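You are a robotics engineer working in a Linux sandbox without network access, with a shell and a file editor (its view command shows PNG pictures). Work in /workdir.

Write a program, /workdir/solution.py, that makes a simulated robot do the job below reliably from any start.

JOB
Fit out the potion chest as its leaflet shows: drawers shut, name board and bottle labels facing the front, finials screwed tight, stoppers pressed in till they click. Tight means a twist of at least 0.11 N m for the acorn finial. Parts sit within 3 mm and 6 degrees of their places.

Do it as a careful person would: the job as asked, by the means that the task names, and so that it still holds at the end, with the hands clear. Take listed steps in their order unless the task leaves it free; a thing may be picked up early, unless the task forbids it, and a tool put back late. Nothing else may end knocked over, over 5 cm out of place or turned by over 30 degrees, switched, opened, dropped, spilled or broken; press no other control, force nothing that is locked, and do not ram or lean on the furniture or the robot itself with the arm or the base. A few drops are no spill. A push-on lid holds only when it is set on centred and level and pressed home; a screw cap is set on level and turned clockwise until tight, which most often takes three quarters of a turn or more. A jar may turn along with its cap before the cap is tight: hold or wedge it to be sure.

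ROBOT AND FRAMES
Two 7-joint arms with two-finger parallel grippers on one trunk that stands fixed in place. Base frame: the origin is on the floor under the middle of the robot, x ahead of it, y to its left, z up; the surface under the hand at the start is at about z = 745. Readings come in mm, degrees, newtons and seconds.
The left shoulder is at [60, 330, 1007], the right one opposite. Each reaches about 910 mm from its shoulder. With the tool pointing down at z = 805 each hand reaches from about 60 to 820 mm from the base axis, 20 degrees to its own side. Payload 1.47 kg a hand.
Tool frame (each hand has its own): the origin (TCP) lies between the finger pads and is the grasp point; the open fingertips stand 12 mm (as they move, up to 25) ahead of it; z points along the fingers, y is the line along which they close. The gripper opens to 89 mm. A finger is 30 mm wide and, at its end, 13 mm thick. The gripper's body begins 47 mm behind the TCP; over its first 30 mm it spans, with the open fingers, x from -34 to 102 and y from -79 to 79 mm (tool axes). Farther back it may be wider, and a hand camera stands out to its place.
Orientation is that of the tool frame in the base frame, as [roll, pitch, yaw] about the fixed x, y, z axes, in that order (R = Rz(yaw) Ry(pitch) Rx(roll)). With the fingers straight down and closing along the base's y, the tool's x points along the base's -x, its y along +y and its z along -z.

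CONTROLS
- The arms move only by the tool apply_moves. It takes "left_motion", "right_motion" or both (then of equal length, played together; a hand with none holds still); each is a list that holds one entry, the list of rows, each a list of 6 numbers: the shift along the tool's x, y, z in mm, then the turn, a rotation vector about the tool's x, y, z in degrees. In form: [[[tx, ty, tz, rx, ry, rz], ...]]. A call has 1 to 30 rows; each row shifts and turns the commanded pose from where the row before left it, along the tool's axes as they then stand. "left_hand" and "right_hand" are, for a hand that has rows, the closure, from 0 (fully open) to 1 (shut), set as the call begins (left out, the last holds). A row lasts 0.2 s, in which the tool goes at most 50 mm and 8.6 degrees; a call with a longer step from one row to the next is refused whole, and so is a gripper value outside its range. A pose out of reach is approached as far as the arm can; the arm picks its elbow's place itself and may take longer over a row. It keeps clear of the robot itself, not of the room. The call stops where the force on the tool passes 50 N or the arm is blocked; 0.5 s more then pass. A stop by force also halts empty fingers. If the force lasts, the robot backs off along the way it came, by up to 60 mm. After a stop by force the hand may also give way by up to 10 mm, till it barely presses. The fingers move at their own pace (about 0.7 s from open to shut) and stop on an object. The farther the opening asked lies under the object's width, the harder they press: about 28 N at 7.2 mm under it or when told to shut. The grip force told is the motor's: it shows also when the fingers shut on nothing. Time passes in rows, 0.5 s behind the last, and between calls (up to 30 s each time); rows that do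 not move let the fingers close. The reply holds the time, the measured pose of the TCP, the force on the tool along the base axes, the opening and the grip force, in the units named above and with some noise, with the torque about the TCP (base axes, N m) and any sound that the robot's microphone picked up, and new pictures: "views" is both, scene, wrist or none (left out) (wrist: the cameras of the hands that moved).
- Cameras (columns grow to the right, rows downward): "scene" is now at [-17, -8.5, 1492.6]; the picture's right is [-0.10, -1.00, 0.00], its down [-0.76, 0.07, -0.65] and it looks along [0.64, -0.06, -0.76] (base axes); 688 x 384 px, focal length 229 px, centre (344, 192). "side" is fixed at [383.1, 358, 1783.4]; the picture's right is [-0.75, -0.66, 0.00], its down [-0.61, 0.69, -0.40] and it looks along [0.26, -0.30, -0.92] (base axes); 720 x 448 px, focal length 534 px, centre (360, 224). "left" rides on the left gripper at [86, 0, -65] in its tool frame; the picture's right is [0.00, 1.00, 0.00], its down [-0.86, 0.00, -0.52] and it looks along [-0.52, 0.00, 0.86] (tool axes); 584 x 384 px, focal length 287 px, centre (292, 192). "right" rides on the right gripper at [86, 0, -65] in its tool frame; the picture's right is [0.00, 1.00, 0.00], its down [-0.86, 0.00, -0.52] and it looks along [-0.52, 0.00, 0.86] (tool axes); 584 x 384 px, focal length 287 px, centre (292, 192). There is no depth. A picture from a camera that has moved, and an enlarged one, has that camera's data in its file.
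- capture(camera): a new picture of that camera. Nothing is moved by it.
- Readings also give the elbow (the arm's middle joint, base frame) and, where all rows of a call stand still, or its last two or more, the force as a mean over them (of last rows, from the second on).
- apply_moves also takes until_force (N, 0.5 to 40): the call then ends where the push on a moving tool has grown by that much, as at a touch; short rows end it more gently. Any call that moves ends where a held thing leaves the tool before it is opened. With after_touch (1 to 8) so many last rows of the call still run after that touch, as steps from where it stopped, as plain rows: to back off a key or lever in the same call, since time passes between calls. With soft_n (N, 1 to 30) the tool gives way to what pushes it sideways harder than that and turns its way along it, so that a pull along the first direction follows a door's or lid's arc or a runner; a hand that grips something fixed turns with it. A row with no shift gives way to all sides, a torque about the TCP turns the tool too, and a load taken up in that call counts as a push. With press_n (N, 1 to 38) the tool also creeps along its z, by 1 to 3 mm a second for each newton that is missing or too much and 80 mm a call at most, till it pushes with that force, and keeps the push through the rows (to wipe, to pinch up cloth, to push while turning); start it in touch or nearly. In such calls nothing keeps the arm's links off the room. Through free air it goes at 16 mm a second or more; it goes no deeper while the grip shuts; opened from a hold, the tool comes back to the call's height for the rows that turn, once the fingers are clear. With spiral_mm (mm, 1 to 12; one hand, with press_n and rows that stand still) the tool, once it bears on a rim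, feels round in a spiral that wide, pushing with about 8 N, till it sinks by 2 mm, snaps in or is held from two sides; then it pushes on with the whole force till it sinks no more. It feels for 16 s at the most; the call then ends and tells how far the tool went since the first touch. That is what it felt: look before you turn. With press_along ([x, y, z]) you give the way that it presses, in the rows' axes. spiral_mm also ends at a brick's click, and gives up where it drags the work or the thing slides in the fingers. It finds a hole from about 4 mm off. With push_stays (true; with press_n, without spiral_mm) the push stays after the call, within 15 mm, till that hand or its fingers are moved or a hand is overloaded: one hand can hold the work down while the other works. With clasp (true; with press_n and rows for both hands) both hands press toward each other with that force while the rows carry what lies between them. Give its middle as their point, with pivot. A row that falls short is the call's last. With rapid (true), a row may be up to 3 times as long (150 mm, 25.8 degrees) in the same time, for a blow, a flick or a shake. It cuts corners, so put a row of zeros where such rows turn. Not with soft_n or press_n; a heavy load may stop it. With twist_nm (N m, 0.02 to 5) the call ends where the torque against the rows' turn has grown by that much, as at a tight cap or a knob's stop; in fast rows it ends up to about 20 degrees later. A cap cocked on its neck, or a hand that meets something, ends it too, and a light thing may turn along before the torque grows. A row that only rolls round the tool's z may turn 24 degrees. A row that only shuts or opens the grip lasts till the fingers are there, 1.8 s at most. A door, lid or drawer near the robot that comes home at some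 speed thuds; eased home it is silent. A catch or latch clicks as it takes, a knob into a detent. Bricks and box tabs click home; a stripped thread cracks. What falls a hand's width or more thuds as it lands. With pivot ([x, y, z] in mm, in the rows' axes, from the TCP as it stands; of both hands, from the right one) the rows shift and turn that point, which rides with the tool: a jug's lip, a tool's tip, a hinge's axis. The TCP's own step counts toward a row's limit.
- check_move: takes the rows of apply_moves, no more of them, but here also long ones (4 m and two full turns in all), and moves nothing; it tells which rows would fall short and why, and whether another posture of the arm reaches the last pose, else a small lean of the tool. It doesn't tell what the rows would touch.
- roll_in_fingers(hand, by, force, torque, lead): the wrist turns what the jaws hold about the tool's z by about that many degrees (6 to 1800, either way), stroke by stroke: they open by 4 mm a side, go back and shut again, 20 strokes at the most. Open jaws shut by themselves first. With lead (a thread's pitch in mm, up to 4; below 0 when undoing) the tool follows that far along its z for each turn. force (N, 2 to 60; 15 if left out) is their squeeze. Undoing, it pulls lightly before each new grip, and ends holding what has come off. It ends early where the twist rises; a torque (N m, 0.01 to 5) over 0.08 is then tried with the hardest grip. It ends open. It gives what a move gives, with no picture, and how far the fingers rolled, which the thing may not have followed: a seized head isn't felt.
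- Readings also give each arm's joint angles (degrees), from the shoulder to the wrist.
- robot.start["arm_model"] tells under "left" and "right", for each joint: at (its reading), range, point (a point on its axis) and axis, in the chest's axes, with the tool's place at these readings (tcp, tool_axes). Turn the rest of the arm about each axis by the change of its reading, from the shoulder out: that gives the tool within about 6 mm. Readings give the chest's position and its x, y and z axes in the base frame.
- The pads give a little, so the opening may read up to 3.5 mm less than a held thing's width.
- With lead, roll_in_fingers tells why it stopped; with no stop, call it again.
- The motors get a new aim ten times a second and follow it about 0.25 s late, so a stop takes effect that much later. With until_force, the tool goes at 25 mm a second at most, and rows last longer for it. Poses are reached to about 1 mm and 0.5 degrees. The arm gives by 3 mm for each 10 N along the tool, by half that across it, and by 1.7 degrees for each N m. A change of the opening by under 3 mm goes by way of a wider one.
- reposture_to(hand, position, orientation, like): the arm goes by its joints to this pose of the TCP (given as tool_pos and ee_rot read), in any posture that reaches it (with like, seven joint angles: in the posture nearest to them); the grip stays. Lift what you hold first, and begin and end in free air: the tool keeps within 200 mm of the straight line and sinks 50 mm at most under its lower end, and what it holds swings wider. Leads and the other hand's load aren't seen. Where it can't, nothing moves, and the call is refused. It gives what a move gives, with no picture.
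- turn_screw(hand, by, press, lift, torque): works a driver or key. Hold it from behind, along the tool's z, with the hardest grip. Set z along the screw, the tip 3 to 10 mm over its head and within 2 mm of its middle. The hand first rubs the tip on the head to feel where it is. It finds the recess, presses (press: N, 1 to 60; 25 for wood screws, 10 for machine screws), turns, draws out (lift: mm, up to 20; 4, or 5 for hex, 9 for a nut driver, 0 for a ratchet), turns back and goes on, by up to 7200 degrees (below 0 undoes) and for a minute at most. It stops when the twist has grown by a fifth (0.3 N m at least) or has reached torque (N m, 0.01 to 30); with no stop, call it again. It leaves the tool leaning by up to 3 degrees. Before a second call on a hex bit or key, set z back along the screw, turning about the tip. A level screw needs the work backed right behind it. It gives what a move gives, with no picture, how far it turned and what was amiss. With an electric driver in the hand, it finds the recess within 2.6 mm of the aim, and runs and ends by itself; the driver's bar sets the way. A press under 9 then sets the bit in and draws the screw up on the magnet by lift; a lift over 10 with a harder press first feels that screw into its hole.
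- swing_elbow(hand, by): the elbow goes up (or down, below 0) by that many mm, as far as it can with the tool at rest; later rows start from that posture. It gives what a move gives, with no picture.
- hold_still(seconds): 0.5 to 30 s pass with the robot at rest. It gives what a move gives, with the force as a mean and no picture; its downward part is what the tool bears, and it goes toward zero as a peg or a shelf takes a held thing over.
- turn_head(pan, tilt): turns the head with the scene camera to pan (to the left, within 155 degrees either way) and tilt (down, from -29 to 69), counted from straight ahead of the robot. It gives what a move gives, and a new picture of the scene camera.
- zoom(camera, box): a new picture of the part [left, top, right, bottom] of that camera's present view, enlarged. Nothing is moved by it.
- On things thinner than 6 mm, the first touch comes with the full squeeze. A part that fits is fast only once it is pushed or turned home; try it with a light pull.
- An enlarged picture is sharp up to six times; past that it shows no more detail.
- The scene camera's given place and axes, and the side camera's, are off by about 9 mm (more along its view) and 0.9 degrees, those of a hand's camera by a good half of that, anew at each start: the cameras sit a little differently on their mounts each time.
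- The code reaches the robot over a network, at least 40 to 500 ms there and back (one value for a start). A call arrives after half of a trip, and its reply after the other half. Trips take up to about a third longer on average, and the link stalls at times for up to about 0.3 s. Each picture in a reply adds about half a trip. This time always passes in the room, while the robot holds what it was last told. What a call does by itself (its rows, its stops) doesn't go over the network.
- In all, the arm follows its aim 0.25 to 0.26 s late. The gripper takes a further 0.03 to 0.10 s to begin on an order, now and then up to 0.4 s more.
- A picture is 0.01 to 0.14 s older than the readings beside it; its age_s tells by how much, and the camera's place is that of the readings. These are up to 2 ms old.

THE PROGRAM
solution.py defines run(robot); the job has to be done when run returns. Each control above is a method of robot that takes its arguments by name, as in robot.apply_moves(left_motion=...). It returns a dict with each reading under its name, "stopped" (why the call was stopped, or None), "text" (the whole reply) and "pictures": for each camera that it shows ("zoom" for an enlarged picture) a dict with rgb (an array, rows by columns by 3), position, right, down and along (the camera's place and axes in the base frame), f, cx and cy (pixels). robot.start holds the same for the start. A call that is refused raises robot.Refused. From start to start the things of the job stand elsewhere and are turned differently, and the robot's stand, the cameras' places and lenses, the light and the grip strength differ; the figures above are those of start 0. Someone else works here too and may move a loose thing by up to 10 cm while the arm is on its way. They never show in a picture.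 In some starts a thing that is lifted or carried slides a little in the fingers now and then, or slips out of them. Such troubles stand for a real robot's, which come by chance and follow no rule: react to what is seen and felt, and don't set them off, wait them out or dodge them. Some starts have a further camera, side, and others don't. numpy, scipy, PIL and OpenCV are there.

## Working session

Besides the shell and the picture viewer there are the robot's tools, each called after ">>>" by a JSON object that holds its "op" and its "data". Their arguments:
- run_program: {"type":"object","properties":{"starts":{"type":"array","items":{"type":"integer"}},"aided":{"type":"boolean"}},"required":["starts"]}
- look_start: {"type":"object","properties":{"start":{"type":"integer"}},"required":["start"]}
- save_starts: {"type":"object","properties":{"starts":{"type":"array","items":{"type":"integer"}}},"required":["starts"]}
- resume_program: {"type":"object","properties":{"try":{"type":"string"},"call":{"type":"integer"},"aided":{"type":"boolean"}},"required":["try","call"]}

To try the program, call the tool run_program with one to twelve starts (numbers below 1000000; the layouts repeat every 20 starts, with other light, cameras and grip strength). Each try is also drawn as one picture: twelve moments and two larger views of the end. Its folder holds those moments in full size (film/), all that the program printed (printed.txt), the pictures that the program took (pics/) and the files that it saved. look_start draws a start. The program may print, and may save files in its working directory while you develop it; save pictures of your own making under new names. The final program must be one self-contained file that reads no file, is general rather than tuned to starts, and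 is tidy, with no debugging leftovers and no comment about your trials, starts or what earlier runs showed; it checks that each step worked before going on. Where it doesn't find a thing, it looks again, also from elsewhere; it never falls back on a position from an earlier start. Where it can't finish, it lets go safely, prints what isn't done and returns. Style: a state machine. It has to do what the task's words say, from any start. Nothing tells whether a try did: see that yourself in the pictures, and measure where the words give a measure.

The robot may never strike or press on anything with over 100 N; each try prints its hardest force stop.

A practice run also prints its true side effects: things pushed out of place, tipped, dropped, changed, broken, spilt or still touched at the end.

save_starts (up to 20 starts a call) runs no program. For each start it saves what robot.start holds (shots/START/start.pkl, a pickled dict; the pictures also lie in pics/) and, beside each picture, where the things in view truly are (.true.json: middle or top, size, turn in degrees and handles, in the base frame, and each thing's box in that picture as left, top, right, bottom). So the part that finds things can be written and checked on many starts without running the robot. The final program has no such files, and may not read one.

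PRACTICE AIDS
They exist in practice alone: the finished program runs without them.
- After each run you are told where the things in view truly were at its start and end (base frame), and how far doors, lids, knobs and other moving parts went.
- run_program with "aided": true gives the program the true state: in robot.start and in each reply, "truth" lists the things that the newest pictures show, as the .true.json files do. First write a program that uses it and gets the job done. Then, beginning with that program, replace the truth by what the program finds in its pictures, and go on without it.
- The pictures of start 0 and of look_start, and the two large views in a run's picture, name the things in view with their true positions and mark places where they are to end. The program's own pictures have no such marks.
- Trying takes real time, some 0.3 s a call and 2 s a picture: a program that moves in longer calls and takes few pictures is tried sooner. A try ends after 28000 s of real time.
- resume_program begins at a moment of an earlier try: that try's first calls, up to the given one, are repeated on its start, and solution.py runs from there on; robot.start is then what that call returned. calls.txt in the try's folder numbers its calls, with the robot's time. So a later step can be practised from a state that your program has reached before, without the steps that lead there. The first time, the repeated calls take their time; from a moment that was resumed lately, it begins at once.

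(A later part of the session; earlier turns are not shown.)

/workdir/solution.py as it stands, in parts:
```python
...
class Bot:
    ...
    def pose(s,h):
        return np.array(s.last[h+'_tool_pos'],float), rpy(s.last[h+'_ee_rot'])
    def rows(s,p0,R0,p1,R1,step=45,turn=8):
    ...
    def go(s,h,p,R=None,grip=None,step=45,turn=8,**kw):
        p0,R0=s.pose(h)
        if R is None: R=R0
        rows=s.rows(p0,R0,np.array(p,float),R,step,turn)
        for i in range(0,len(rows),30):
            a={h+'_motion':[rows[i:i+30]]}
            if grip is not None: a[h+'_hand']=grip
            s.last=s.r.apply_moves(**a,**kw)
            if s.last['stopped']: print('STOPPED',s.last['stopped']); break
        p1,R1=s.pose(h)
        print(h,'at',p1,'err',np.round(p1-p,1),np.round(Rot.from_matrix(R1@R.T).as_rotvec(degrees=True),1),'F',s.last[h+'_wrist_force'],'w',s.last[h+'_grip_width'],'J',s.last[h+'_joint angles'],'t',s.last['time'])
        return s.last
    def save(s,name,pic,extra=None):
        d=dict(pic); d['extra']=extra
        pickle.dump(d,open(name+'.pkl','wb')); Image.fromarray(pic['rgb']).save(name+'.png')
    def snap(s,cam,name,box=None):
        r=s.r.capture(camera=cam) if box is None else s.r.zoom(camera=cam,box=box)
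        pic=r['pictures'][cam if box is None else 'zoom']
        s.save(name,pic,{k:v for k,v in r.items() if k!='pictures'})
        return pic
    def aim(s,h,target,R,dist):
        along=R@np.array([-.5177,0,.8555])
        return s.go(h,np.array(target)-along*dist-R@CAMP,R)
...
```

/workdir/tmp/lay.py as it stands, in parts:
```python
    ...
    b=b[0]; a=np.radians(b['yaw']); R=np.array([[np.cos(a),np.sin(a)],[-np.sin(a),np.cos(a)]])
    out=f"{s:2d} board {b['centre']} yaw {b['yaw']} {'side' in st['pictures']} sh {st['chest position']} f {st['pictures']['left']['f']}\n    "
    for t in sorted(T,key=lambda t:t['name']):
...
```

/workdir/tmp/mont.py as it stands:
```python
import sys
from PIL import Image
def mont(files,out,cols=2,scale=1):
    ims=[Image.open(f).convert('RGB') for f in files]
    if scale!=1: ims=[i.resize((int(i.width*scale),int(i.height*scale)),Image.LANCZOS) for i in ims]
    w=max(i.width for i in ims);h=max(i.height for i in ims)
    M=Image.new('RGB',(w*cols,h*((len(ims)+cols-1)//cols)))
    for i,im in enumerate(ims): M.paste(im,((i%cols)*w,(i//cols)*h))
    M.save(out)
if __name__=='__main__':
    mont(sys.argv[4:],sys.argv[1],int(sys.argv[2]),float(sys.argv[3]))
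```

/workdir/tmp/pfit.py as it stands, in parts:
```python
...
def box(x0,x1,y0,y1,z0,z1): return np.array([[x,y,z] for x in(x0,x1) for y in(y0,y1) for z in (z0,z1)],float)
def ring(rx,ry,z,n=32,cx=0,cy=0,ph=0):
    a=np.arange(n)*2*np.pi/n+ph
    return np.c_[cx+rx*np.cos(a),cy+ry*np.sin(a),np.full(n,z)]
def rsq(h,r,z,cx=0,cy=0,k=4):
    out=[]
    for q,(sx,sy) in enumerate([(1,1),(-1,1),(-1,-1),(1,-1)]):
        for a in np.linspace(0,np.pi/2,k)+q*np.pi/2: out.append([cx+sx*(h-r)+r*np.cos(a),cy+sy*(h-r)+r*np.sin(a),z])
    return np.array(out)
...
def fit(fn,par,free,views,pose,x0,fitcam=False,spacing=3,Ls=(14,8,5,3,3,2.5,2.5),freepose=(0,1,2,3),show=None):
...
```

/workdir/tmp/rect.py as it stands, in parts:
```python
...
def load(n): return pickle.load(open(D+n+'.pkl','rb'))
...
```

View /workdir/tmp/m2.png

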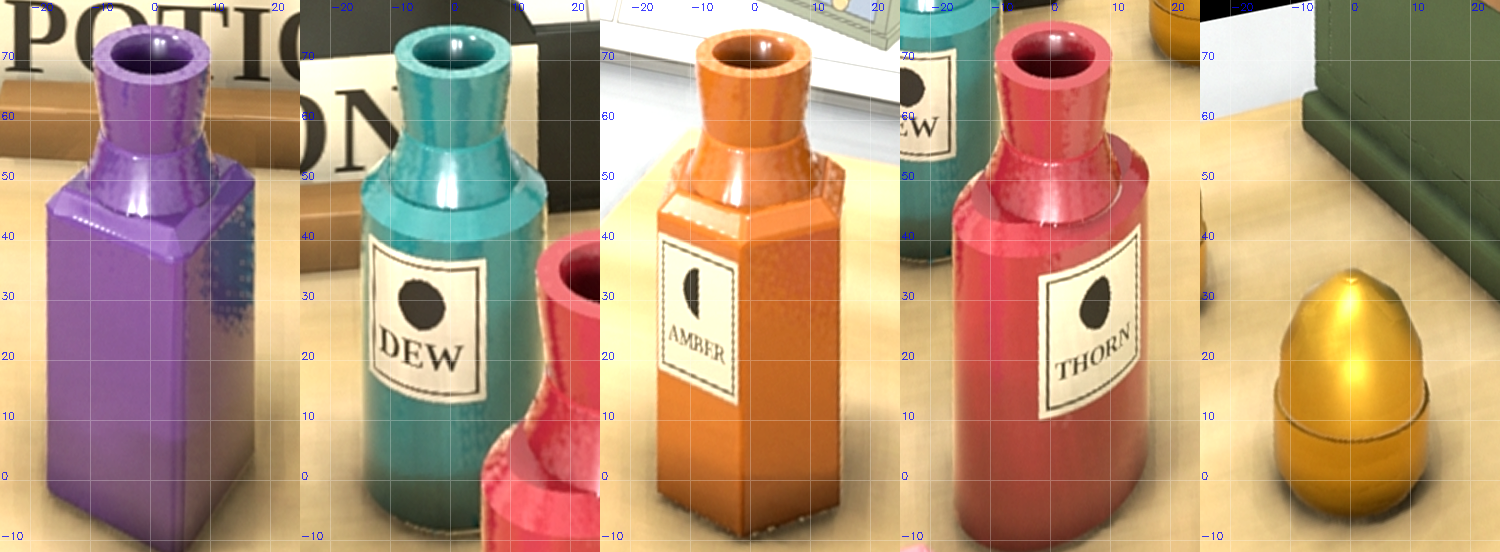

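```bash
cd /workdir/tmp; cat > fitparts.py <<'E'
from pfit import *
import sys
D='/workdir/runs/006_start3/'
x0=[0.58,1.6,0.5,-0.5,0.635,-0.26,0]
def V(n): return [pickle.load(open(D+f'pt{i}_{n}.pkl','rb')) for i in range(8)]
def S(*rs,m=0): return ('solid',np.vstack(rs),m)
def mk(kind):
  def bottle(p):
    g=type('o',(),p)
    def sec(k,z):
        if kind=='pur': return rsq(g.a*k,g.b*k,z)
        if kind=='ora': return ring(g.a*k,g.a*k,z,6)
        return ring(g.a*k,g.b*k,z,48)
    M=[S(sec(1,0),sec(1,g.z1),sec(g.k/10,g.z2)),S(ring(g.r2,g.r2,g.z2),ring(g.r3,g.r3,g.z3)),S(ring(g.r3,g.r3,g.z3),ring(g.r4,g.r4,g.z4)),('loop',ring(g.ri,g.ri,g.z4),(0,0,1))]
    xs=np.linspace(-g.lw,g.lw,7)
    ys=-(np.full(7,g.a) if kind=='pur' else np.full(7,g.a*.866) if kind=='ora' else g.b*np.sqrt(1-(xs/g.a)**2))-.15
    M.append(('loop',np.vstack([np.c_[xs,ys,np.full(7,g.l0)],np.c_[xs,ys,np.full(7,g.l1)][::-1]]),(0,-1,0)))
    return M
  return bottle
com=dict(z1=48,z2=51,k=8.2,r2=11,r3=7.8,z3=59,r4=9.6,z4=70,ri=6.5,l0=20,l1=43,lw=10)
ims=[]
def keep(): ims.append(cv2.imread('m.png'))
for n,a,b,lw,pose in [('pur',13.5,3,10,(495,24,754.3,154)),('tea',15.5,15.5,10,(524,-32,754.3,-118)),('ora',17.2,0,7.5,(520,108,754.3,-103)),('red',18,12,10,(460,-44,754.3,-68))]:
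    par=dict(com,a=a,b=b,lw=lw);print(n)
    p,q,x=fit(mk(n),par,[],V(n),pose,x0,Ls=(8,5,3),freepose=(0,1,3),spacing=1.5)
    fit(mk(n),par,list(par),V(n),q,x0,Ls=(8,6,4,3,2.5),freepose=(0,1,3),spacing=1.5,show=[0,1,3]);keep()
def finial(p):
    g=type('o',(),p);R=lambda r,z:ring(r,r,z,40)
    return [S(R(g.r0,0),R(g.r1,g.z0),R(g.r1,g.z1)),S(R(g.r2,g.z1),R(g.r3,19),R(g.r4,24),R(g.r5,29),R(g.r6,g.z6))]
par=dict(r0=10,r1=13,z0=4,z1=13,r2=12.2,r3=12,r4=10.5,r5=6.5,r6=1.5,z6=33)
print('fin');fit(finial,par,list(par),V('aco'),(509,-125,754.3,0),x0,Ls=(8,6,4,3,2.5,2.5),freepose=(0,1),spacing=1.5,show=[0,1,3]);keep()
def drawer(p):
    g=type('o',(),p);M=[];B=lambda *a,m=0:M.append(('solid',box(*a),m))
    B(-g.w,g.w,-g.l,-g.l+g.tf,0,g.hf);B(-g.w,g.w,g.l-g.tb,g.l,0,g.h)
    for s in(-1,1): B(s*(g.w-g.t),s*g.w,-g.l+g.tf,g.l-g.tb,0,g.h)
    B(-g.w+g.t,g.w-g.t,-g.l+g.tf,g.l-g.tb,0,g.fl,m=1)
    K=lambda r,y:ring(r,r,0,24)[:,[0,2,1]]+[0,y,g.kz]
    M+=[S(K(g.k0,-g.l),K(g.k0,-g.l-g.y0),m=2),S(K(g.k1,-g.l-g.y0),K(g.k1,-g.l-g.y1),K(g.k2,-g.l-g.y2),m=2)]
    return M
par=dict(w=28,l=42.5,tf=5,tb=5,t=4.5,h=38,hf=38,fl=4,kz=14,k0=3.3,k1=7,k2=5.5,y0=10,y1=14.5,y2=16)
print('drawer');p,q,x=fit(drawer,par,[],V('pin'),(374,8.3,754.3,-88.3),x0,Ls=(12,8,5,3),freepose=(0,1,3),spacing=1.5)
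fit(drawer,par,[k for k in par if k!='hf'] ,V('pin'),q,x0,Ls=(8,6,4,3,2.5),freepose=(0,1,3),spacing=1.5,show=[0,1,3]);keep()
def nameb(p):
    g=type('o',(),p);xs=np.linspace(-1,1,15)
    arch=np.vstack([np.c_[g.aw*np.sin(xs*np.pi/2),np.full(15,s*g.t),g.a0+(g.a1-g.a0)*np.cos(xs*np.pi/2)] for s in(-1,1)])
    return [S(box(-g.w,g.w,-g.t,g.t,0,g.h)),S(arch,box(-g.aw,g.aw,-g.t,g.t,g.h-1,g.h-.5)),('loop',np.array([[-g.lw,-g.t-.1,g.l0],[g.lw,-g.t-.1,g.l0],[g.lw,-g.t-.1,g.l1],[-g.lw,-g.t-.1,g.l1]]),(0,-1,0)),S(box(-g.rw,g.rw,-g.ry,-g.ri,0,g.rz),m=1),S(box(-g.rw,g.rw,g.ri,g.ry,0,g.rz),m=1)]
par=dict(w=89.5,t=2.5,h=41,aw=70,a0=42,a1=58,lw=70,l0=5,l1=37,rw=60,ry=12,ri=3,rz=12)
print('name');p,q,x=fit(nameb,par,[],V('nam'),(598,10,754.3,-88.3),x0,Ls=(12,8,5,3),freepose=(0,1,3),spacing=1.5)
fit(nameb,par,list(par),V('nam'),q,x0,Ls=(12,8,6,4,3,2.5),freepose=(0,1,3),spacing=1.5,show=[0,1,4]);keep()
cv2.imwrite('m.png',np.vstack(ims[-3:]))
E
python3 fitparts.py
```

```text
pur
med 0.95 3071 pose [494.72  23.66 754.3  153.93] cam [ 0.58  1.6   0.5  -0.5   0.64 -0.26  0.  ]
{} weak: []
med 0.66 3094 pose [494.72  23.63 754.3  153.85] cam [ 0.58  1.6   0.5  -0.5   0.64 -0.26  0.  ]
{'z1': 48.01, 'z2': 50.81, 'k': 7.95, 'r2': 11.25, 'r3': 8.16, 'z3': 58.61, 'r4': 9.8, 'z4': 70.94, 'ri': 6.88, 'l0': 20.78, 'l1': 43.57, 'lw': 9.68, 'a': 13.43, 'b': 2.63} weak: ['l0', 'l1']
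tea
med 0.93 2315 pose [ 524.36  -32.55  754.3  -120.74] cam [ 0.58  1.6   0.5  -0.5   0.64 -0.26  0.  ]
{} weak: []
med 0.54 2386 pose [ 524.35  -32.52  754.3  -120.17] cam [ 0.58  1.6   0.5  -0.5   0.64 -0.26  0.  ]
{'z1': 47.79, 'z2': 50.97, 'k': 8.06, 'r2': 11.21, 'r3': 8.14, 'z3': 58.59, 'r4': 9.8, 'z4': 70.95, 'ri': 6.87, 'l0': 22.49, 'l1': 43.95, 'lw': 9.65, 'a': 15.44, 'b': 15.48} weak: []
ora
med 1.0 2611 pose [ 520.36  107.55  754.3  -103.54] cam [ 0.58  1.6   0.5  -0.5   0.64 -0.26  0.  ]
{} weak: []
med 0.58 2674 pose [ 520.37  107.46  754.3  -103.19] cam [ 0.58  1.6   0.5  -0.5   0.64 -0.26  0.  ]
{'z1': 48.38, 'z2': 50.91, 'k': 8.01, 'r2': 11.33, 'r3': 8.06, 'z3': 58.5, 'r4': 9.82, 'z4': 70.92, 'ri': 6.9, 'l0': 22.34, 'l1': 42.91, 'lw': 7.33, 'a': 17.13, 'b': 0.0} weak: ['b']
red
med 0.98 2185 pose [459.66 -44.36 754.3  -68.03] cam [ 0.58  1.6   0.5  -0.5   0.64 -0.26  0.  ]
{} weak: []
med 0.59 2222 pose [459.63 -44.36 754.3  -68.57] cam [ 0.58  1.6   0.5  -0.5   0.64 -0.26  0.  ]
{'z1': 47.85, 'z2': 50.86, 'k': 8.14, 'r2': 11.27, 'r3': 8.13, 'z3': 58.75, 'r4': 9.8, 'z4': 70.92, 'ri': 6.91, 'l0': 22.25, 'l1': 43.53, 'lw': 9.84, 'a': 17.9, 'b': 12.2} weak: []
fin
med 0.62 1115 pose [ 508.97 -125.09  754.3     0.  ] cam [ 0.58  1.6   0.5  -0.5   0.64 -0.26  0.  ]
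{'r0': 11.95, 'r1': 13.0, 'z0': 5.45, 'z1': 15.05, 'r2': 13.06, 'r3': 12.11, 'r4': 10.75, 'r5': 8.35, 'r6': 0.86, 'z6': 32.3} weak: ['z0']
drawer
med 1.02 3772 pose [372.67   8.3  754.3  -88.32] cam [ 0.58  1.6   0.5  -0.5   0.64 -0.26  0.  ]
{} weak: []
med 0.44 3861 pose [372.72   8.25 754.3  -88.32] cam [ 0.58  1.6   0.5  -0.5   0.64 -0.26  0.  ]
{'w': 27.85, 'l': 42.83, 'tf': 5.6, 'tb': 7.25, 't': 3.78, 'h': 38.9, 'fl': 4.18, 'kz': 13.22, 'k0': 3.3, 'k1': 7.27, 'k2': 5.07, 'y0': 10.0, 'y1': 13.96, 'y2': 15.27} weak: ['kz', 'k0', 'k1', 'k2', 'y0', 'y1', 'y2']
name
med 0.88 4304 pose [598.41   9.74 754.3  -88.38] cam [ 0.58  1.6   0.5  -0.5   0.64 -0.26  0.  ]
{} weak: []
med 0.39 5028 pose [598.26   9.68 754.3  -88.35] cam [ 0.58  1.6   0.5  -0.5   0.64 -0.26  0.  ]
{'w': 88.91, 't': 2.42, 'h': 40.16, 'aw': 69.73, 'a0': 40.39, 'a1': 58.17, 'lw': 70.18, 'l0': 6.78, 'l1': 38.32, 'rw': 59.72, 'ry': 15.93, 'ri': 2.76, 'rz': 12.14} weak: ['a0']
```

View /workdir/tmp/m.png

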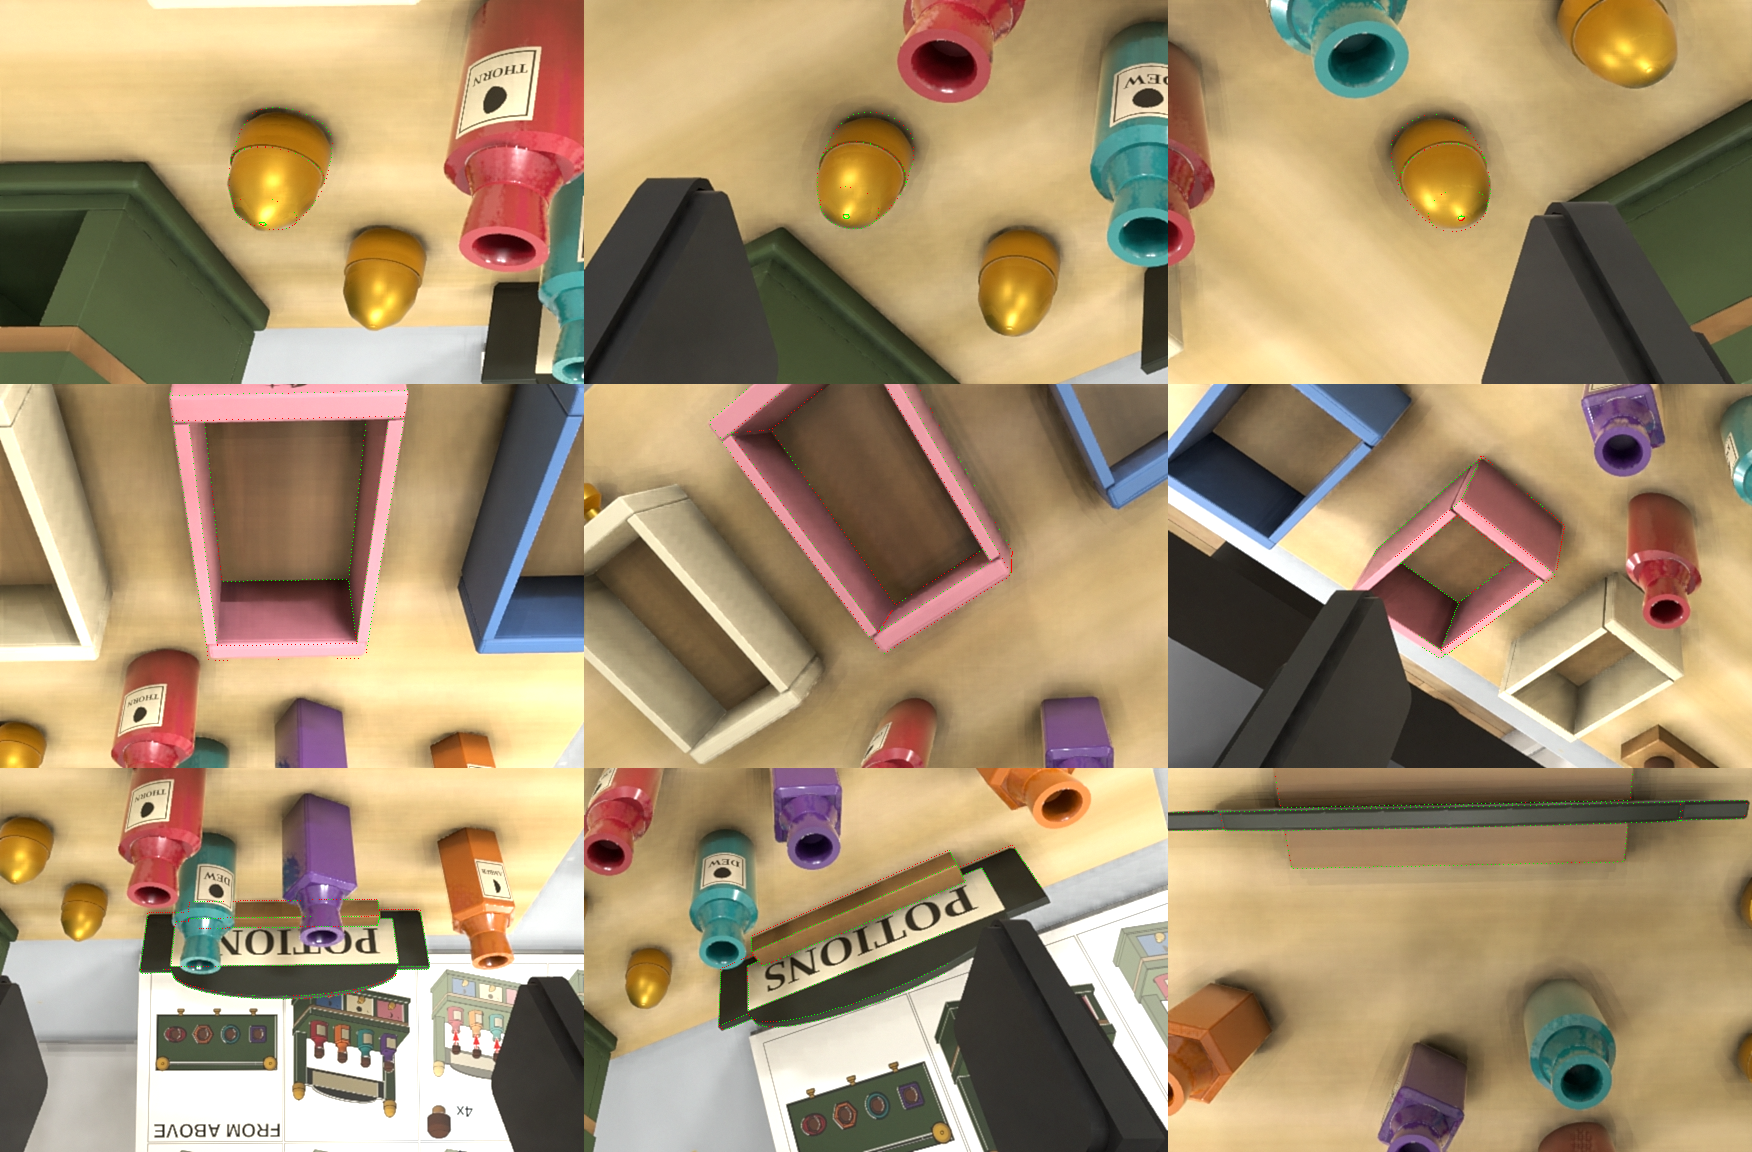

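```bash
cd /workdir
mkdir -p src; cat > tmp/arm.py <<'E'
import numpy as np, pickle, time
from scipy.spatial.transform import Rotation
from PIL import Image
np.set_printoptions(precision=2,suppress=True,linewidth=200)
def turn(v): return Rotation.from_rotvec(v,degrees=True).as_matrix()
def rotvec(R): return Rotation.from_matrix(R).as_rotvec(degrees=True)
def Rz(a): return turn([0,0,a])
def wrap(a): return (a+180)%360-180
def down(yaw): return Rz(yaw)@np.diag([1.,-1,-1])     # tool x (camera side) points to yaw
def tip(w): return 12+np.sqrt(55**2-(w/2-9)**2)-42.04
class Arm:
    def __init__(s,robot,side):
        s.robot=robot;s.side=side;s.read(robot.start);s.aim=(s.pos,s.rot)
        s.model=robot.start.get('arm_model',MODEL)[side] if 'MODEL' in globals() else robot.start['arm_model'][side]
        s.base=np.array(robot.start['chest position']);s.shoulder=s.base+s.model['point'][0];s.sg=1 if side=='right' else -1
    def read(s,r):
        s.r=r;k=s.side
        s.pos=np.array(r[k+'_tool_pos']);s.rot=Rotation.from_euler('xyz',r[k+'_ee_rot'],degrees=True).as_matrix()
        s.q=np.array(r[k+'_joint angles']);s.w=r[k+'_grip_width'];s.F=np.array(r[k+'_wrist_force']);s.T=np.array(r[k+'_wrist_torque'])
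        return r
    def fk(s,q):
        R=np.eye(3);t=np.zeros(3);A=[];P=[];m=s.model
        for a,p,d in zip(np.array(m['axis']),np.array(m['point']),q-np.array(m['at'])):
            A.append(R@a);P.append(R@p+t);Q=turn(a*d);t=t+R@(p-Q@p);R=R@Q
        p=R@m['tcp']+t;A=np.array(A)
        return p+s.base,R@np.array(m['tool_axes']).T,np.vstack([np.cross(A,p-np.array(P)).T*np.pi/180,A.T])
    def ik(s,p,R,j3=0):
        d=p-s.shoulder;q=np.array([s.sg*np.degrees(np.arctan2(d[1],d[0])),10,j3,100,0,70,0.]);f=[0,1,3,4,5,6]
        q[6]=s.sg*rotvec(s.fk(q)[1].T@R)[2]
        for i in range(60):
            a,B,J=s.fk(q);e=np.r_[p-a,rotvec(R@B.T)]
            if np.abs(e).max()<.05: q[6]=wrap(q[6]);return q
            dq=np.linalg.solve(J[:,f].T@J[:,f]+.002*np.eye(6),J[:,f].T@e);q[f]+=dq*min(1,20/np.abs(dq).max())
    def log(s,tag):
        extra={k:v for k,v in s.r.items() if not any(k.startswith(x) for x in('left','right','chest','head','text','pictures','truth','stopped','time'))}
        print(f"{s.r['time']:6.1f} {tag}: {s.pos} F{s.F} T{s.T} w{s.w}",s.r['stopped'] or '',extra or '')
    def goto(s,p,R):
        p=np.array(p,float);q=s.ik(p,R)
        s.read(s.robot.reposture_to(hand=s.side,position=p.tolist(),orientation=Rotation.from_matrix(R).as_euler('xyz',degrees=True).tolist(),like=q.tolist()))
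        s.aim=(p,R);s.log('goto');print('      like',q,'got',s.q)
    def move(s,p=None,R=None,w=None,step=30,ang=8,tail=0,tag='move',**kw):
        p0,R0=s.aim;p=p0 if p is None else np.array(p,float);R=R0 if R is None else R;rv=rotvec(R0.T@R)
        n=max(1,int(np.ceil(max(np.linalg.norm(p-p0)/step,np.linalg.norm(rv)/ang))))
        rows=[np.r_[(R0@turn(rv*i/n)).T@(p-p0)/n,rv/n].tolist() for i in range(n)]+[[0]*6]*tail
        if w is not None: kw[s.side+'_hand']=float(np.clip(1-w/88.9,0,1))
        s.aim=(p,R)
        for i in range(0,len(rows),30):
            s.read(s.robot.apply_moves(**{s.side+'_motion':[rows[i:i+30]]},**kw))
            if s.r['stopped']: break
        if s.r['stopped'] or np.linalg.norm(s.pos-p)>5 or 'press_n' in kw or 'soft_n' in kw: s.aim=(s.pos,s.rot)
        if tag: s.log(tag)
        return s.r
    def by(s,d,**kw): return s.move(s.aim[0]+d,**kw)
    def fine(s,p,R=None,tol=.4,wt=(1,1,.5)):
        R=s.aim[1] if R is None else R
        s.move(p,R,tag=None)
        for i in range(15):
            e=p-s.pos
            if np.abs(e*wt).max()<tol: break
            s.move(s.aim[0]+.6*e,R,tag=None)
        s.log(f'fine{i}')
    def snap(s,name,cam=None,box=None):
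        cam=cam or s.side
        r=s.robot.capture(camera=cam) if box is None else s.robot.zoom(camera=cam,box=box)
        pic=dict(r['pictures'][cam if box is None else 'zoom'],pos=s.pos,rot=s.rot,w=s.w,truth=r.get('truth'))
        pickle.dump(pic,open(name+'.pkl','wb'));Image.fromarray(pic['rgb']).save(name+'.png');return r
def truth(robot,*names):
    T={}
    for c in('side','scene'):
        for t in robot.capture(camera=c)['truth']:
            if t not in T.setdefault(t['name'],[]) and all(t['centre']!=u['centre'] for u in T[t['name']]): T[t['name']].append(t)
    for n in names: print('   truth',n,[(t['centre'],t.get('yaw'),t.get('tilt')) for k in T if n in k for t in T[k]])
    return T
E
cat tmp/arm.py > solution.py; cat >> solution.py <<'E'
def run(robot):
    L=Arm(robot,'left');A=Arm(robot,'right')
    L.goto([300,520,1100],down(170))
    T=truth(robot,'potion chest');c=T['potion chest'][0];C=np.array([*c['centre'][:2],754.3]);yaw=c['yaw']
    post=C+Rz(yaw)@[-95.5,39,0]
    print('post',post)
    ty=yaw
    A.goto([*post[:2],1020],down(ty))
    A.move(w=40,tail=2)
    A.move([*post[:2],915])
    A.snap('a0')
    A.move(w=0,tail=3)
    for i in range(4): A.by([0,0,1.5],tail=3)
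    truth(robot,'potion chest')
    A.by([0,0,-5],tail=3)
    for i in range(6):
        ty+=25; yaw+=25
        tgt=C+Rz(yaw)@[-95.5,39,0]+[-8*i,0,0]
        n=5
        A.move([*tgt[:2],916],down(ty),step=8,ang=4); print(A.q)
        truth(robot,'potion chest')
    A.move(w=40,tail=3)
    A.by([0,0,100])
    truth(robot,'potion chest')
E
```

```text
(no output)
```

>>> {"op": "run_program", "data": {"starts": [2], "aided": true}}

```text
start 2: the program ran to its end; ended at 36 s after 37 calls; force stops 0; side effects: none; picture: runs/007_start2/film.png
truly, at the start (base frame, mm): potion chest middle [517.0, -213.0, 854.0], turned 116.0 degrees; pink chest drawer middle [302.0, 90.0, 773.0], turned -90.0 degrees; cream chest drawer middle [302.0, -5.0, 773.0], turned -90.0 degrees; blue chest drawer middle [302.0, 185.0, 773.0], turned -90.0 degrees; potions name board middle [534.0, 86.0, 783.0], turned -90.0 degrees; purple potion bottle middle [442.0, 123.0, 789.0], turned -15.0 degrees; teal potion bottle middle [459.0, 45.0, 789.0], turned -120.0 degrees; orange potion bottle middle [459.0, 185.0, 789.0], turned -105.0 degrees; red potion bottle middle [394.0, 35.0, 789.0], turned -70.0 degrees; acorn finial middle [429.0, -35.0, 770.0], turned 90.0 degrees; acorn finial middle [504.0, -34.0, 770.0], turned 90.0 degrees; cork stopper middle [264.0, -115.0, 770.0], turned 90.0 degrees; cork stopper middle [264.0, -175.0, 770.0], turned 90.0 degrees; cork stopper middle [264.0, -235.0, 770.0], turned 90.0 degrees; cork stopper middle [264.0, -295.0, 770.0], turned 90.0 degrees; chest project board middle [399.0, -65.0, 755.0], turned -90.0 degrees
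truly, at the end (base frame, mm): potion chest middle [485.0, -215.0, 854.0], turned -122.0 degrees; pink chest drawer middle [302.0, 90.0, 773.0], turned -90.0 degrees; cream chest drawer middle [302.0, -5.0, 773.0], turned -90.0 degrees; blue chest drawer middle [302.0, 185.0, 773.0], turned -90.0 degrees; potions name board middle [534.0, 86.0, 783.0], turned -90.0 degrees; purple potion bottle middle [442.0, 123.0, 789.0], turned -15.0 degrees; teal potion bottle middle [459.0, 45.0, 789.0], turned -120.0 degrees; orange potion bottle middle [459.0, 185.0, 789.0], turned -105.0 degrees; red potion bottle middle [394.0, 35.0, 789.0], turned -70.0 degrees; acorn finial middle [429.0, -35.0, 770.0], turned 90.0 degrees; acorn finial middle [504.0, -34.0, 770.0], turned 90.0 degrees; cork stopper middle [264.0, -115.0, 770.0], turned 90.0 degrees; cork stopper middle [264.0, -175.0, 770.0], turned 90.0 degrees; cork stopper middle [264.0, -235.0, 770.0], turned 90.0 degrees; cork stopper middle [264.0, -295.0, 770.0], turned 90.0 degrees; chest project board middle [399.0, -65.0, 755.0], turned -90.0 degrees
   like [-38.39 -32.86   0.   124.94  -0.    87.92 131.61] got [-39.1 -32.9   0.4 124.9   0.4  87.8 131.2]
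   truth potion chest [([517.0, -213.0, 854.0], 116.0, 0)]
post [ 523.81 -315.93  754.3 ]
   8.7 goto: [ 524. -316. 1020.] F[-0.6 -0.5  0. ] T[-0.01 -0.07 -0.03] w89.1  
      like [   1.75   -2.7     0.    111.24    0.     71.46 -114.25] got [  14.6   -2.7  -12.5  111.2   -0.8   71.5 -113.8]
  10.3 move: [ 524.2 -316.3 1019.9] F[-0.3 -0.4 -0.1] T[ 0.   -0.02  0.01] w40.0  
  11.7 move: [ 524.3 -316.4  916. ] F[ 0.3 -0.1  0.1] T[0.   0.01 0.06] w40.0  
  13.8 move: [ 524.3 -316.2  915.8] F[ 1.4  0.6 -0.4] T[ 0.28 -0.04 -0.14] w17.9  
  15.2 move: [ 524.3 -316.2  915.8] F[ 0.5  0.5 -2.2] T[-0.13 -0.17 -0.27] w17.9  
  16.6 move: [ 524.1 -315.8  916.1] F[ 0.4  1.9 -5.8] T[-0.04 -0.03 -0.2 ] w17.9  
  17.9 move: [ 524.4 -315.7  917.6] F[-0.3  0.9 -4.8] T[-0.16 -0.09 -0.06] w17.9  
  19.3 move: [ 524.2 -315.9  919.3] F[-1.   0.7 -5.8] T[-0.19 -0.08  0.03] w17.9  
   truth potion chest [([516.0, -213.0, 856.0], 116.0, 1)]
  21.0 move: [ 524.5 -317.5  917. ] F[ 1.  -2.2 -1. ] T[0.09 0.14 0.03] w17.9  
  23.0 move: [ 566.5 -302.8  915.8] F[-2.2  1.1  0.3] T[ 0.11  0.09 -0.19] w17.9  
[  12.6   10.3  -10.1  113.1    2.4   57.  -139.3]
   truth potion chest [([516.0, -212.0, 854.0], 140.0, 0)]
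  25.3 move: [ 592.4 -275.2  915.7] F[-0.5 -0.3 -1.2] T[-0.05 -0.01 -0.06] w17.9  
[  11.5   15.3   -6.2  106.3    2.    58.7 -161.1]
   truth potion chest [([508.0, -214.0, 854.0], 165.0, 0)]
  27.5 move: [ 601.7 -232.4  915.9] F[-3.4  0.3  4. ] T[ 0.07  0.32 -0.22] w17.9  
[  -9.1   19.2   21.9  102.4   -8.2   60.1 -175. ]
   truth potion chest [([500.0, -213.0, 854.0], -169.0, 0)]
  29.8 move: [ 593.  -189.4  915.9] F[-1.8 -1.2  0.6] T[-0.1   0.02 -0.17] w17.9  
[ -40.9   38.8   70.4  100.2  -38.9   69.7 -175.6]
   truth potion chest [([492.0, -215.0, 854.0], -145.0, 0)]
  32.1 move: [ 568.8 -153.4  916. ] F[-0.1 -2.5 -0.5] T[ 0.06  0.08 -0.25] w17.9  
[ -36.4   91.2  113.8   99.4  -87.4  113.6 -174.7]
   truth potion chest [([485.0, -215.0, 854.0], -122.0, 0)]
  33.1 move: [ 568.5 -152.9  916. ] F[ 0.1 -3.2 -0.3] T[ 0.04  0.05 -0.15] w17.9  
[ -36.3   91.1  113.7   99.4  -87.3  113.5 -174.9]
   truth potion chest [([485.0, -215.0, 854.0], -122.0, 0)]
  35.0 move: [ 568.5 -152.   916.2] F[-0.5  0.3  0.1] T[0.01 0.   0.  ] w39.5  
  36.2 move: [ 568.6 -153.7  972.2] F[0.2 0.5 0.2] T[-0.01  0.03  0.02] w39.5  
   truth potion chest [([485.0, -215.0, 854.0], -122.0, 0)]
```

```bash
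cd /workdir; cut -c1-200 runs/007*/printed.txt | head -24
```

```text
   6.1 goto: [ 300.2  520.  1100.3] F[-0.2 -0.3 -0.3] T[-0.01  0.    0.02] w88.9  
      like [-38.39 -32.86   0.   124.94  -0.    87.92 131.61] got [-39.1 -32.9   0.4 124.9   0.4  87.8 131.2]
   truth potion chest [([517.0, -213.0, 854.0], 116.0, 0)]
post [ 523.81 -315.93  754.3 ]
   8.7 goto: [ 524. -316. 1020.] F[-0.6 -0.5  0. ] T[-0.01 -0.07 -0.03] w89.1  
      like [   1.75   -2.7     0.    111.24    0.     71.46 -114.25] got [  14.6   -2.7  -12.5  111.2   -0.8   71.5 -113.8]
  10.3 move: [ 524.2 -316.3 1019.9] F[-0.3 -0.4 -0.1] T[ 0.   -0.02  0.01] w40.0  
  11.7 move: [ 524.3 -316.4  916. ] F[ 0.3 -0.1  0.1] T[0.   0.01 0.06] w40.0  
  13.8 move: [ 524.3 -316.2  915.8] F[ 1.4  0.6 -0.4] T[ 0.28 -0.04 -0.14] w17.9  
  15.2 move: [ 524.3 -316.2  915.8] F[ 0.5  0.5 -2.2] T[-0.13 -0.17 -0.27] w17.9  
  16.6 move: [ 524.1 -315.8  916.1] F[ 0.4  1.9 -5.8] T[-0.04 -0.03 -0.2 ] w17.9  
  17.9 move: [ 524.4 -315.7  917.6] F[-0.3  0.9 -4.8] T[-0.16 -0.09 -0.06] w17.9  
  19.3 move: [ 524.2 -315.9  919.3] F[-1.   0.7 -5.8] T[-0.19 -0.08  0.03] w17.9  
   truth potion chest [([516.0, -213.0, 856.0], 116.0, 1)]
  21.0 move: [ 524.5 -317.5  917. ] F[ 1.  -2.2 -1. ] T[0.09 0.14 0.03] w17.9  
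  23.0 move: [ 566.5 -302.8  915.8] F[-2.2  1.1  0.3] T[ 0.11  0.09 -0.19] w17.9  
[  12.6   10.3  -10.1  113.1    2.4   57.  -139.3]
   truth potion chest [([516.0, -212.0, 854.0], 140.0, 0)]
  25.3 move: [ 592.4 -275.2  915.7] F[-0.5 -0.3 -1.2] T[-0.05 -0.01 -0.06] w17.9  
[  11.5   15.3   -6.2  106.3    2.    58.7 -161.1]
   truth potion chest [([508.0, -214.0, 854.0], 165.0, 0)]
  27.5 move: [ 601.7 -232.4  915.9] F[-3.4  0.3  4. ] T[ 0.07  0.32 -0.22] w17.9  
[  -9.1   19.2   21.9  102.4   -8.2   60.1 -175. ]
   truth potion chest [([500.0, -213.0, 854.0], -169.0, 0)]
```

```bash
cd /workdir
cat tmp/arm.py > solution.py; cat >> solution.py <<'E'
Z=754.3
def run(robot):
    L=Arm(robot,'left');A=Arm(robot,'right')
    L.goto([300,520,1100],down(180));A.goto([300,-450,1100],down(150))
    T=truth(robot);c=T['potion chest'][0];C=np.array([*c['centre'][:2],Z]);yaw=c['yaw']
    ch=lambda v:C+Rz(yaw)@v
    # drawer
    d=T['cream chest drawer'][0];D=np.array([*d['centre'][:2],Z])+Rz(d['yaw'])@[0,7.6,0]
    g=np.array([0,-30,36.]);G=D+Rz(d['yaw'])@g
    A.goto(G+[0,0,90],down(d['yaw']-90));A.move(w=68);A.snap('d0');A.move(G);A.move(w=0,tail=3);A.snap('d1')
    A.by([0,0,60],tail=2);A.snap('d2')
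    pre=ch([0,-45-42.83-4,17.3+.5]+g)
    A.move(pre+[0,0,40],down(yaw-90));A.fine(pre,wt=(.5,1,1));A.snap('d3')
    for k in (6,6,20,26): A.by(Rz(yaw)@[0,k,0],until_force=4,tail=2,step=5)
    A.snap('d4');A.move(w=64,tail=2);A.by([0,0,60]);A.move(w=0,tail=2);A.snap('d5')
    truth(robot,'potion chest','cream')
    p=ch([0,-45-32-15.3-15-8,17.3+13+14]);A.move(p+[0,0,60]);A.move(p)
    A.by(Rz(yaw)@[0,34,0],until_force=3,tail=2,step=5)
    for k in range(5): A.by(Rz(yaw)@[0,2,0],until_force=3,tail=2,step=5)
    A.by(Rz(yaw)@[0,-15,0]);A.by([0,0,100]);A.move(w=89);A.snap('d6')
    T=truth(robot,'potion chest','cream');c=T['potion chest'][0];C=np.array([*c['centre'][:2],Z]);yaw=c['yaw']
    A.goto([300,-450,1100],down(150))
    # name board
    d=T['potions name board'][0];D=np.array([*d['centre'][:2],Z]);g=np.array([0,0,58.]);G=D+g
    L.goto(G+[0,0,90],down(d['yaw']-90+90*0)@Rz(90));L.move(w=30);L.snap('n0');L.move(G);L.move(w=0,tail=3);L.snap('n1')
    L.by([0,0,30],tail=2);L.move([*(G[:2]-[40,0]),1030]);L.snap('n2')
    p=ch([0,39,190.4+2]+g);L.move(p+[0,0,25],down(yaw-90)@Rz(90));print(L.q);L.fine(p);L.snap('n3')
    for k in (4,4,30,4,4): L.by([0,0,-k],until_force=4,tail=2,step=5)
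    L.snap('n4');L.move(w=30,tail=2);L.by([0,0,60]);L.goto([300,520,1100],down(180))
    T=truth(robot,'potion chest','name')
E
```

```text
(no output)
```

>>> {"op": "run_program", "data": {"starts": [8], "aided": true}}

```text
start 8: the program ran to its end; ended at 86 s after 79 calls; force stops 0; side effects: none; picture: runs/008_start8/film.png
truly, at the start (base frame, mm): potion chest middle [520.0, -80.0, 854.0], turned -90.0 degrees; pink chest drawer middle [319.0, 215.0, 773.0], turned -90.0 degrees; cream chest drawer middle [319.0, 120.0, 773.0], turned -90.0 degrees; blue chest drawer middle [319.0, 310.0, 773.0], turned -90.0 degrees; potions name board middle [552.0, 210.0, 783.0], turned -90.0 degrees; purple potion bottle middle [452.0, 240.0, 789.0], turned -65.0 degrees; teal potion bottle middle [477.0, 170.0, 789.0], turned -120.0 degrees; orange potion bottle middle [477.0, 310.0, 789.0], turned -105.0 degrees; red potion bottle middle [406.0, 172.0, 789.0], turned 50.0 degrees; acorn finial middle [447.0, 90.0, 770.0], turned 90.0 degrees; acorn finial middle [509.0, 82.0, 770.0], turned 140.0 degrees; cork stopper middle [282.0, 10.0, 770.0], turned 90.0 degrees; cork stopper middle [282.0, -50.0, 770.0], turned 90.0 degrees; cork stopper middle [282.0, -110.0, 770.0], turned 90.0 degrees; cork stopper middle [282.0, -170.0, 770.0], turned 90.0 degrees; chest project board middle [417.0, 60.0, 755.0], turned -90.0 degrees
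truly, at the end (base frame, mm): potion chest middle [520.0, -80.0, 854.0], turned -90.0 degrees; pink chest drawer middle [319.0, 215.0, 773.0], turned -90.0 degrees; cream chest drawer middle [512.0, -80.0, 789.0], turned -90.0 degrees; blue chest drawer middle [319.0, 310.0, 773.0], turned -90.0 degrees; potions name board middle [558.0, -81.0, 931.0], turned -90.0 degrees; purple potion bottle middle [452.0, 240.0, 789.0], turned -65.0 degrees; teal potion bottle middle [477.0, 170.0, 789.0], turned -120.0 degrees; orange potion bottle middle [477.0, 310.0, 789.0], turned -105.0 degrees; red potion bottle middle [406.0, 172.0, 789.0], turned 50.0 degrees; acorn finial middle [447.0, 90.0, 770.0], turned 90.0 degrees; acorn finial middle [509.0, 82.0, 770.0], turned 140.0 degrees; cork stopper middle [282.0, 10.0, 770.0], turned 90.0 degrees; cork stopper middle [282.0, -50.0, 770.0], turned 90.0 degrees; cork stopper middle [282.0, -110.0, 770.0], turned 90.0 degrees; cork stopper middle [282.0, -170.0, 770.0], turned 90.0 degrees; folded green t-shirt middle [407.0, 505.0, 776.0], turned -89.0 degrees
443.1 -79.9 798.3] F[ 0.  -0.5 -1.1] T[0.   0.   0.01] w0.0  
  42.1 move: [444.9 -79.6 798.1] F[-0.8 -0.1 -0.3] T[ 0.01 -0.01  0.02] w0.0  
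  43.2 move: [446.3 -79.7 798.2] F[-2.1  0.3  0. ] T[-0.02  0.05  0.04] w0.0  
  44.4 move: [446.4 -79.6 798.1] F[-4.2 -0.3  1.7] T[ 0.03  0.04 -0.02] w0.0  
  45.1 move: [434.  -79.9 798.2] F[ 0.1 -0.5 -0.5] T[ 0.01 -0.02 -0.01] w0.0  
  46.5 move: [433.8 -80.4 899.2] F[-0.3  0.   0.6] T[ 0.04  0.03 -0.02] w0.0  
  47.9 move: [434.1 -80.1 898.6] F[-0.4  0.4  0.1] T[-0.01  0.02  0.  ] w88.9  
   truth potion chest [([520.0, -80.0, 854.0], -90.0, 0)]
   truth cream [([512.0, -80.0, 789.0], -90.0, 0)]
  50.3 goto: [ 299.7 -450.7 1099.9] F[ 0.8 -0.2 -1.5] T[-0.02  0.03 -0.03] w88.9  
      like [ -26.54  -40.21    0.    129.41    0.     90.81 -176.54] got [ -20.2  -40.4   -4.1  129.4   -2.6   90.8 -173.4]
  52.8 goto: [551.8 210.8 901.9] F[ 0.6 -0.1  0.8] T[0.02 0.01 0.  ] w88.8  
      like [ 13.68  10.83   0.   114.66  -0.    54.51 103.68] got [ 10.9  10.8   2.8 114.8  -0.5  54.4 103.9]
  54.8 move: [551.8 210.2 902.6] F[0.7 1.2 0.5] T[-0.01  0.01  0.01] w29.7  
  56.2 move: [551.7 210.  813.4] F[-0.5 -1.2 -0.3] T[0.   0.02 0.02] w29.7  
  57.9 move: [551.3 210.2 813. ] F[ 0.2  0.3 -0.6] T[-0.01 -0.02  0.01] w4.9  
  59.3 move: [551.1 210.2 842.8] F[ 0.  -0.3  0.4] T[ 0.02  0.02 -0.02] w4.9  
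  61.2 move: [ 512.1  209.9 1029.3] F[-0.4  0.7 -0.3] T[-0.04  0.01 -0.06] w4.9  
  64.2 move: [ 558.4  -80.1 1028.8] F[ 0.6 -0.7 -0.2] T[ 0.02 -0.02  0.  ] w4.9  
[ 33.6  39.7  11.4  50.9  -7.2  89.9 132.4]
  73.5 fine11: [ 559.2  -80.3 1003.9] F[-0.7  0.5 -0.7] T[ 0.01 -0.02 -0.03] w4.9  
  74.8 move: [ 558.4  -80.7 1000.3] F[-0.8  0.1 -0.5] T[ 0.    0.02 -0.02] w4.9  
  76.0 move: [558.1 -80.7 996. ] F[ 0.7 -1.  -0.7] T[0.   0.01 0.01] w4.9  
  78.2 move: [558.1 -80.5 966.8] F[ 0.3 -0.1 -0.9] T[-0.01  0.    0.02] w4.9  
  79.3 move: [558.2 -80.8 962.1] F[-0.1 -0.1 -0.4] T[0.04 0.02 0.01] w4.9  
  80.5 move: [558.4 -80.5 961. ] F[-0.8  1.3  3.3] T[ 0.02  0.01 -0.01] w4.9  
  82.2 move: [558.3 -80.6 958.9] F[-0.7  1.   0.6] T[ 0.04 -0.01  0.  ] w29.8  
  83.2 move: [ 559.   -79.9 1017.7] F[-0.1 -0.8 -0.8] T[-0.03  0.01 -0.03] w29.8  
  85.4 goto: [ 299.3  520.  1100. ] F[-0.7 -0.4  0. ] T[ 0.    0.03 -0.02] w29.8  
      like [-38.41 -32.85   0.   124.89  -0.    87.96 141.59] got [-38.6 -33.    0.2 125.    0.   87.9 141.5]
   truth potion chest [([520.0, -80.0, 854.0], -90.0, 0)]
   truth name [([558.0, -81.0, 931.0], -90.0, 0)]
```

```bash
cd /workdir/runs/008*; cut -c1-220 printed.txt | head -34;  python3 ../../tmp/mont.py ../../tmp/m.png 3 1 d0.png d2.png d3.png d4.png d6.png n0.png n2.png n3.png n4.png
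```

```text
   6.1 goto: [ 299.7  519.7 1100.1] F[ 0.5 -0.2 -0.1] T[ 0.02  0.   -0.03] w88.8  
      like [-38.41 -32.85   0.   124.89  -0.    87.96 141.59] got [-37.7 -33.1  -0.5 125.1  -0.3  87.8 141.9]
   8.3 goto: [ 299.8 -450.4 1099.7] F[ 0.8  0.  -0.6] T[-0.02 -0.03  0.  ] w88.8  
      like [ -26.54  -40.21    0.    129.41    0.     90.81 -176.54] got [ -20.3  -40.2   -4.   129.4   -2.7   90.9 -173.3]
  10.9 goto: [296.3 120.5 879.9] F[-0.4  0.4 -0.8] T[ 0.    0.01 -0.03] w88.8  
      like [  62.27   12.93    0.    115.76    0.     51.31 -117.73] got [  62.8   13.2   -0.5  115.4   -0.2   51.7 -117.6]
  11.9 move: [296.4 120.1 880.1] F[ 0.7  0.3 -0.3] T[0.01 0.01 0.03] w68.2  
  13.2 move: [296.7 120.4 790.3] F[-0.6 -0.1 -0.1] T[0.01 0.   0.01] w68.2  
  15.0 move: [296.6 119.9 789.8] F[0.3 0.3 0.6] T[ 0.03 -0.01  0.01] w55.9  
  16.6 move: [296.5 120.2 850.3] F[ 0.9 -0.8  0.1] T[ 0.   -0.03 -0.01] w55.9  
  18.9 move: [397.8 -80.  848.7] F[ 0.1 -0.8  1. ] T[ 0.02 -0.03  0.02] w55.9  
  22.9 fine4: [398.5 -80.1 808.3] F[ 0.2 -0.4 -0.4] T[ 0.01 -0.01  0.02] w55.9  
  24.5 move: [404.  -80.4 807.3] F[ 0.7  0.3 -2.4] T[0.03 0.13 0.02] w55.9  
  25.9 move: [410.3 -79.8 806.9] F[-0.1  0.7  0.1] T[ 0.    0.03 -0.01] w55.9  
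  27.6 move: [430.  -80.3 807.2] F[-0.6 -0.4 -1.8] T[0.07 0.08 0.02] w55.9  
  29.8 move: [456.2 -80.  806.9] F[ 0.2 -0.6 -2.6] T[ 0.07  0.04 -0.02] w55.9  
  31.4 move: [456.2 -80.  806.9] F[-0.2  0.3 -0.1] T[ 0.02  0.02 -0.03] w63.9  
  32.4 move: [454.9 -80.2 866.6] F[-0.3 -0.2 -0.5] T[-0.02 -0.01 -0.01] w63.9  
  33.9 move: [455.4 -79.9 867.1] F[ 0.3 -0.5 -0.3] T[ 0.02  0.01 -0.02] w0.0  
   truth potion chest [([520.0, -80.0, 854.0], -90.0, 0)]
   truth cream [([479.0, -80.0, 789.0], -90.0, 0)]
  35.2 move: [403.9 -80.  858.2] F[-1.1 -0.8  0.2] T[ 0.01 -0.02 -0.01] w0.0  
  36.2 move: [404.5 -79.5 798.3] F[-0.7  0.7  0.9] T[ 0.01  0.   -0.02] w0.0  
  38.6 move: [439.2 -80.1 798.3] F[-0.3  0.4  0.1] T[ 0.    0.03 -0.05] w0.0  
  39.7 move: [441.  -79.8 798. ] F[ 0.3 -0.3  0.6] T[-0.03 -0.03  0.01] w0.0  
  40.9 move: [443.1 -79.9 798.3] F[ 0.  -0.5 -1.1] T[0.   0.   0.01] w0.0  
  42.1 move: [444.9 -79.6 798.1] F[-0.8 -0.1 -0.3] T[ 0.01 -0.01  0.02] w0.0  
  43.2 move: [446.3 -79.7 798.2] F[-2.1  0.3  0. ] T[-0.02  0.05  0.04] w0.0  
  44.4 move: [446.4 -79.6 798.1] F[-4.2 -0.3  1.7] T[ 0.03  0.04 -0.02] w0.0  
  45.1 move: [434.  -79.9 798.2] F[ 0.1 -0.5 -0.5] T[ 0.01 -0.02 -0.01] w0.0  
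  46.5 move: [433.8 -80.4 899.2] F[-0.3  0.   0.6] T[ 0.04  0.03 -0.02] w0.0  
  47.9 move: [434.1 -80.1 898.6] F[-0.4  0.4  0.1] T[-0.01  0.02  0.  ] w88.9  
   truth potion chest [([520.0, -80.0, 854.0], -90.0, 0)]
   truth cream [([512.0, -80.0, 789.0], -90.0, 0)]
```

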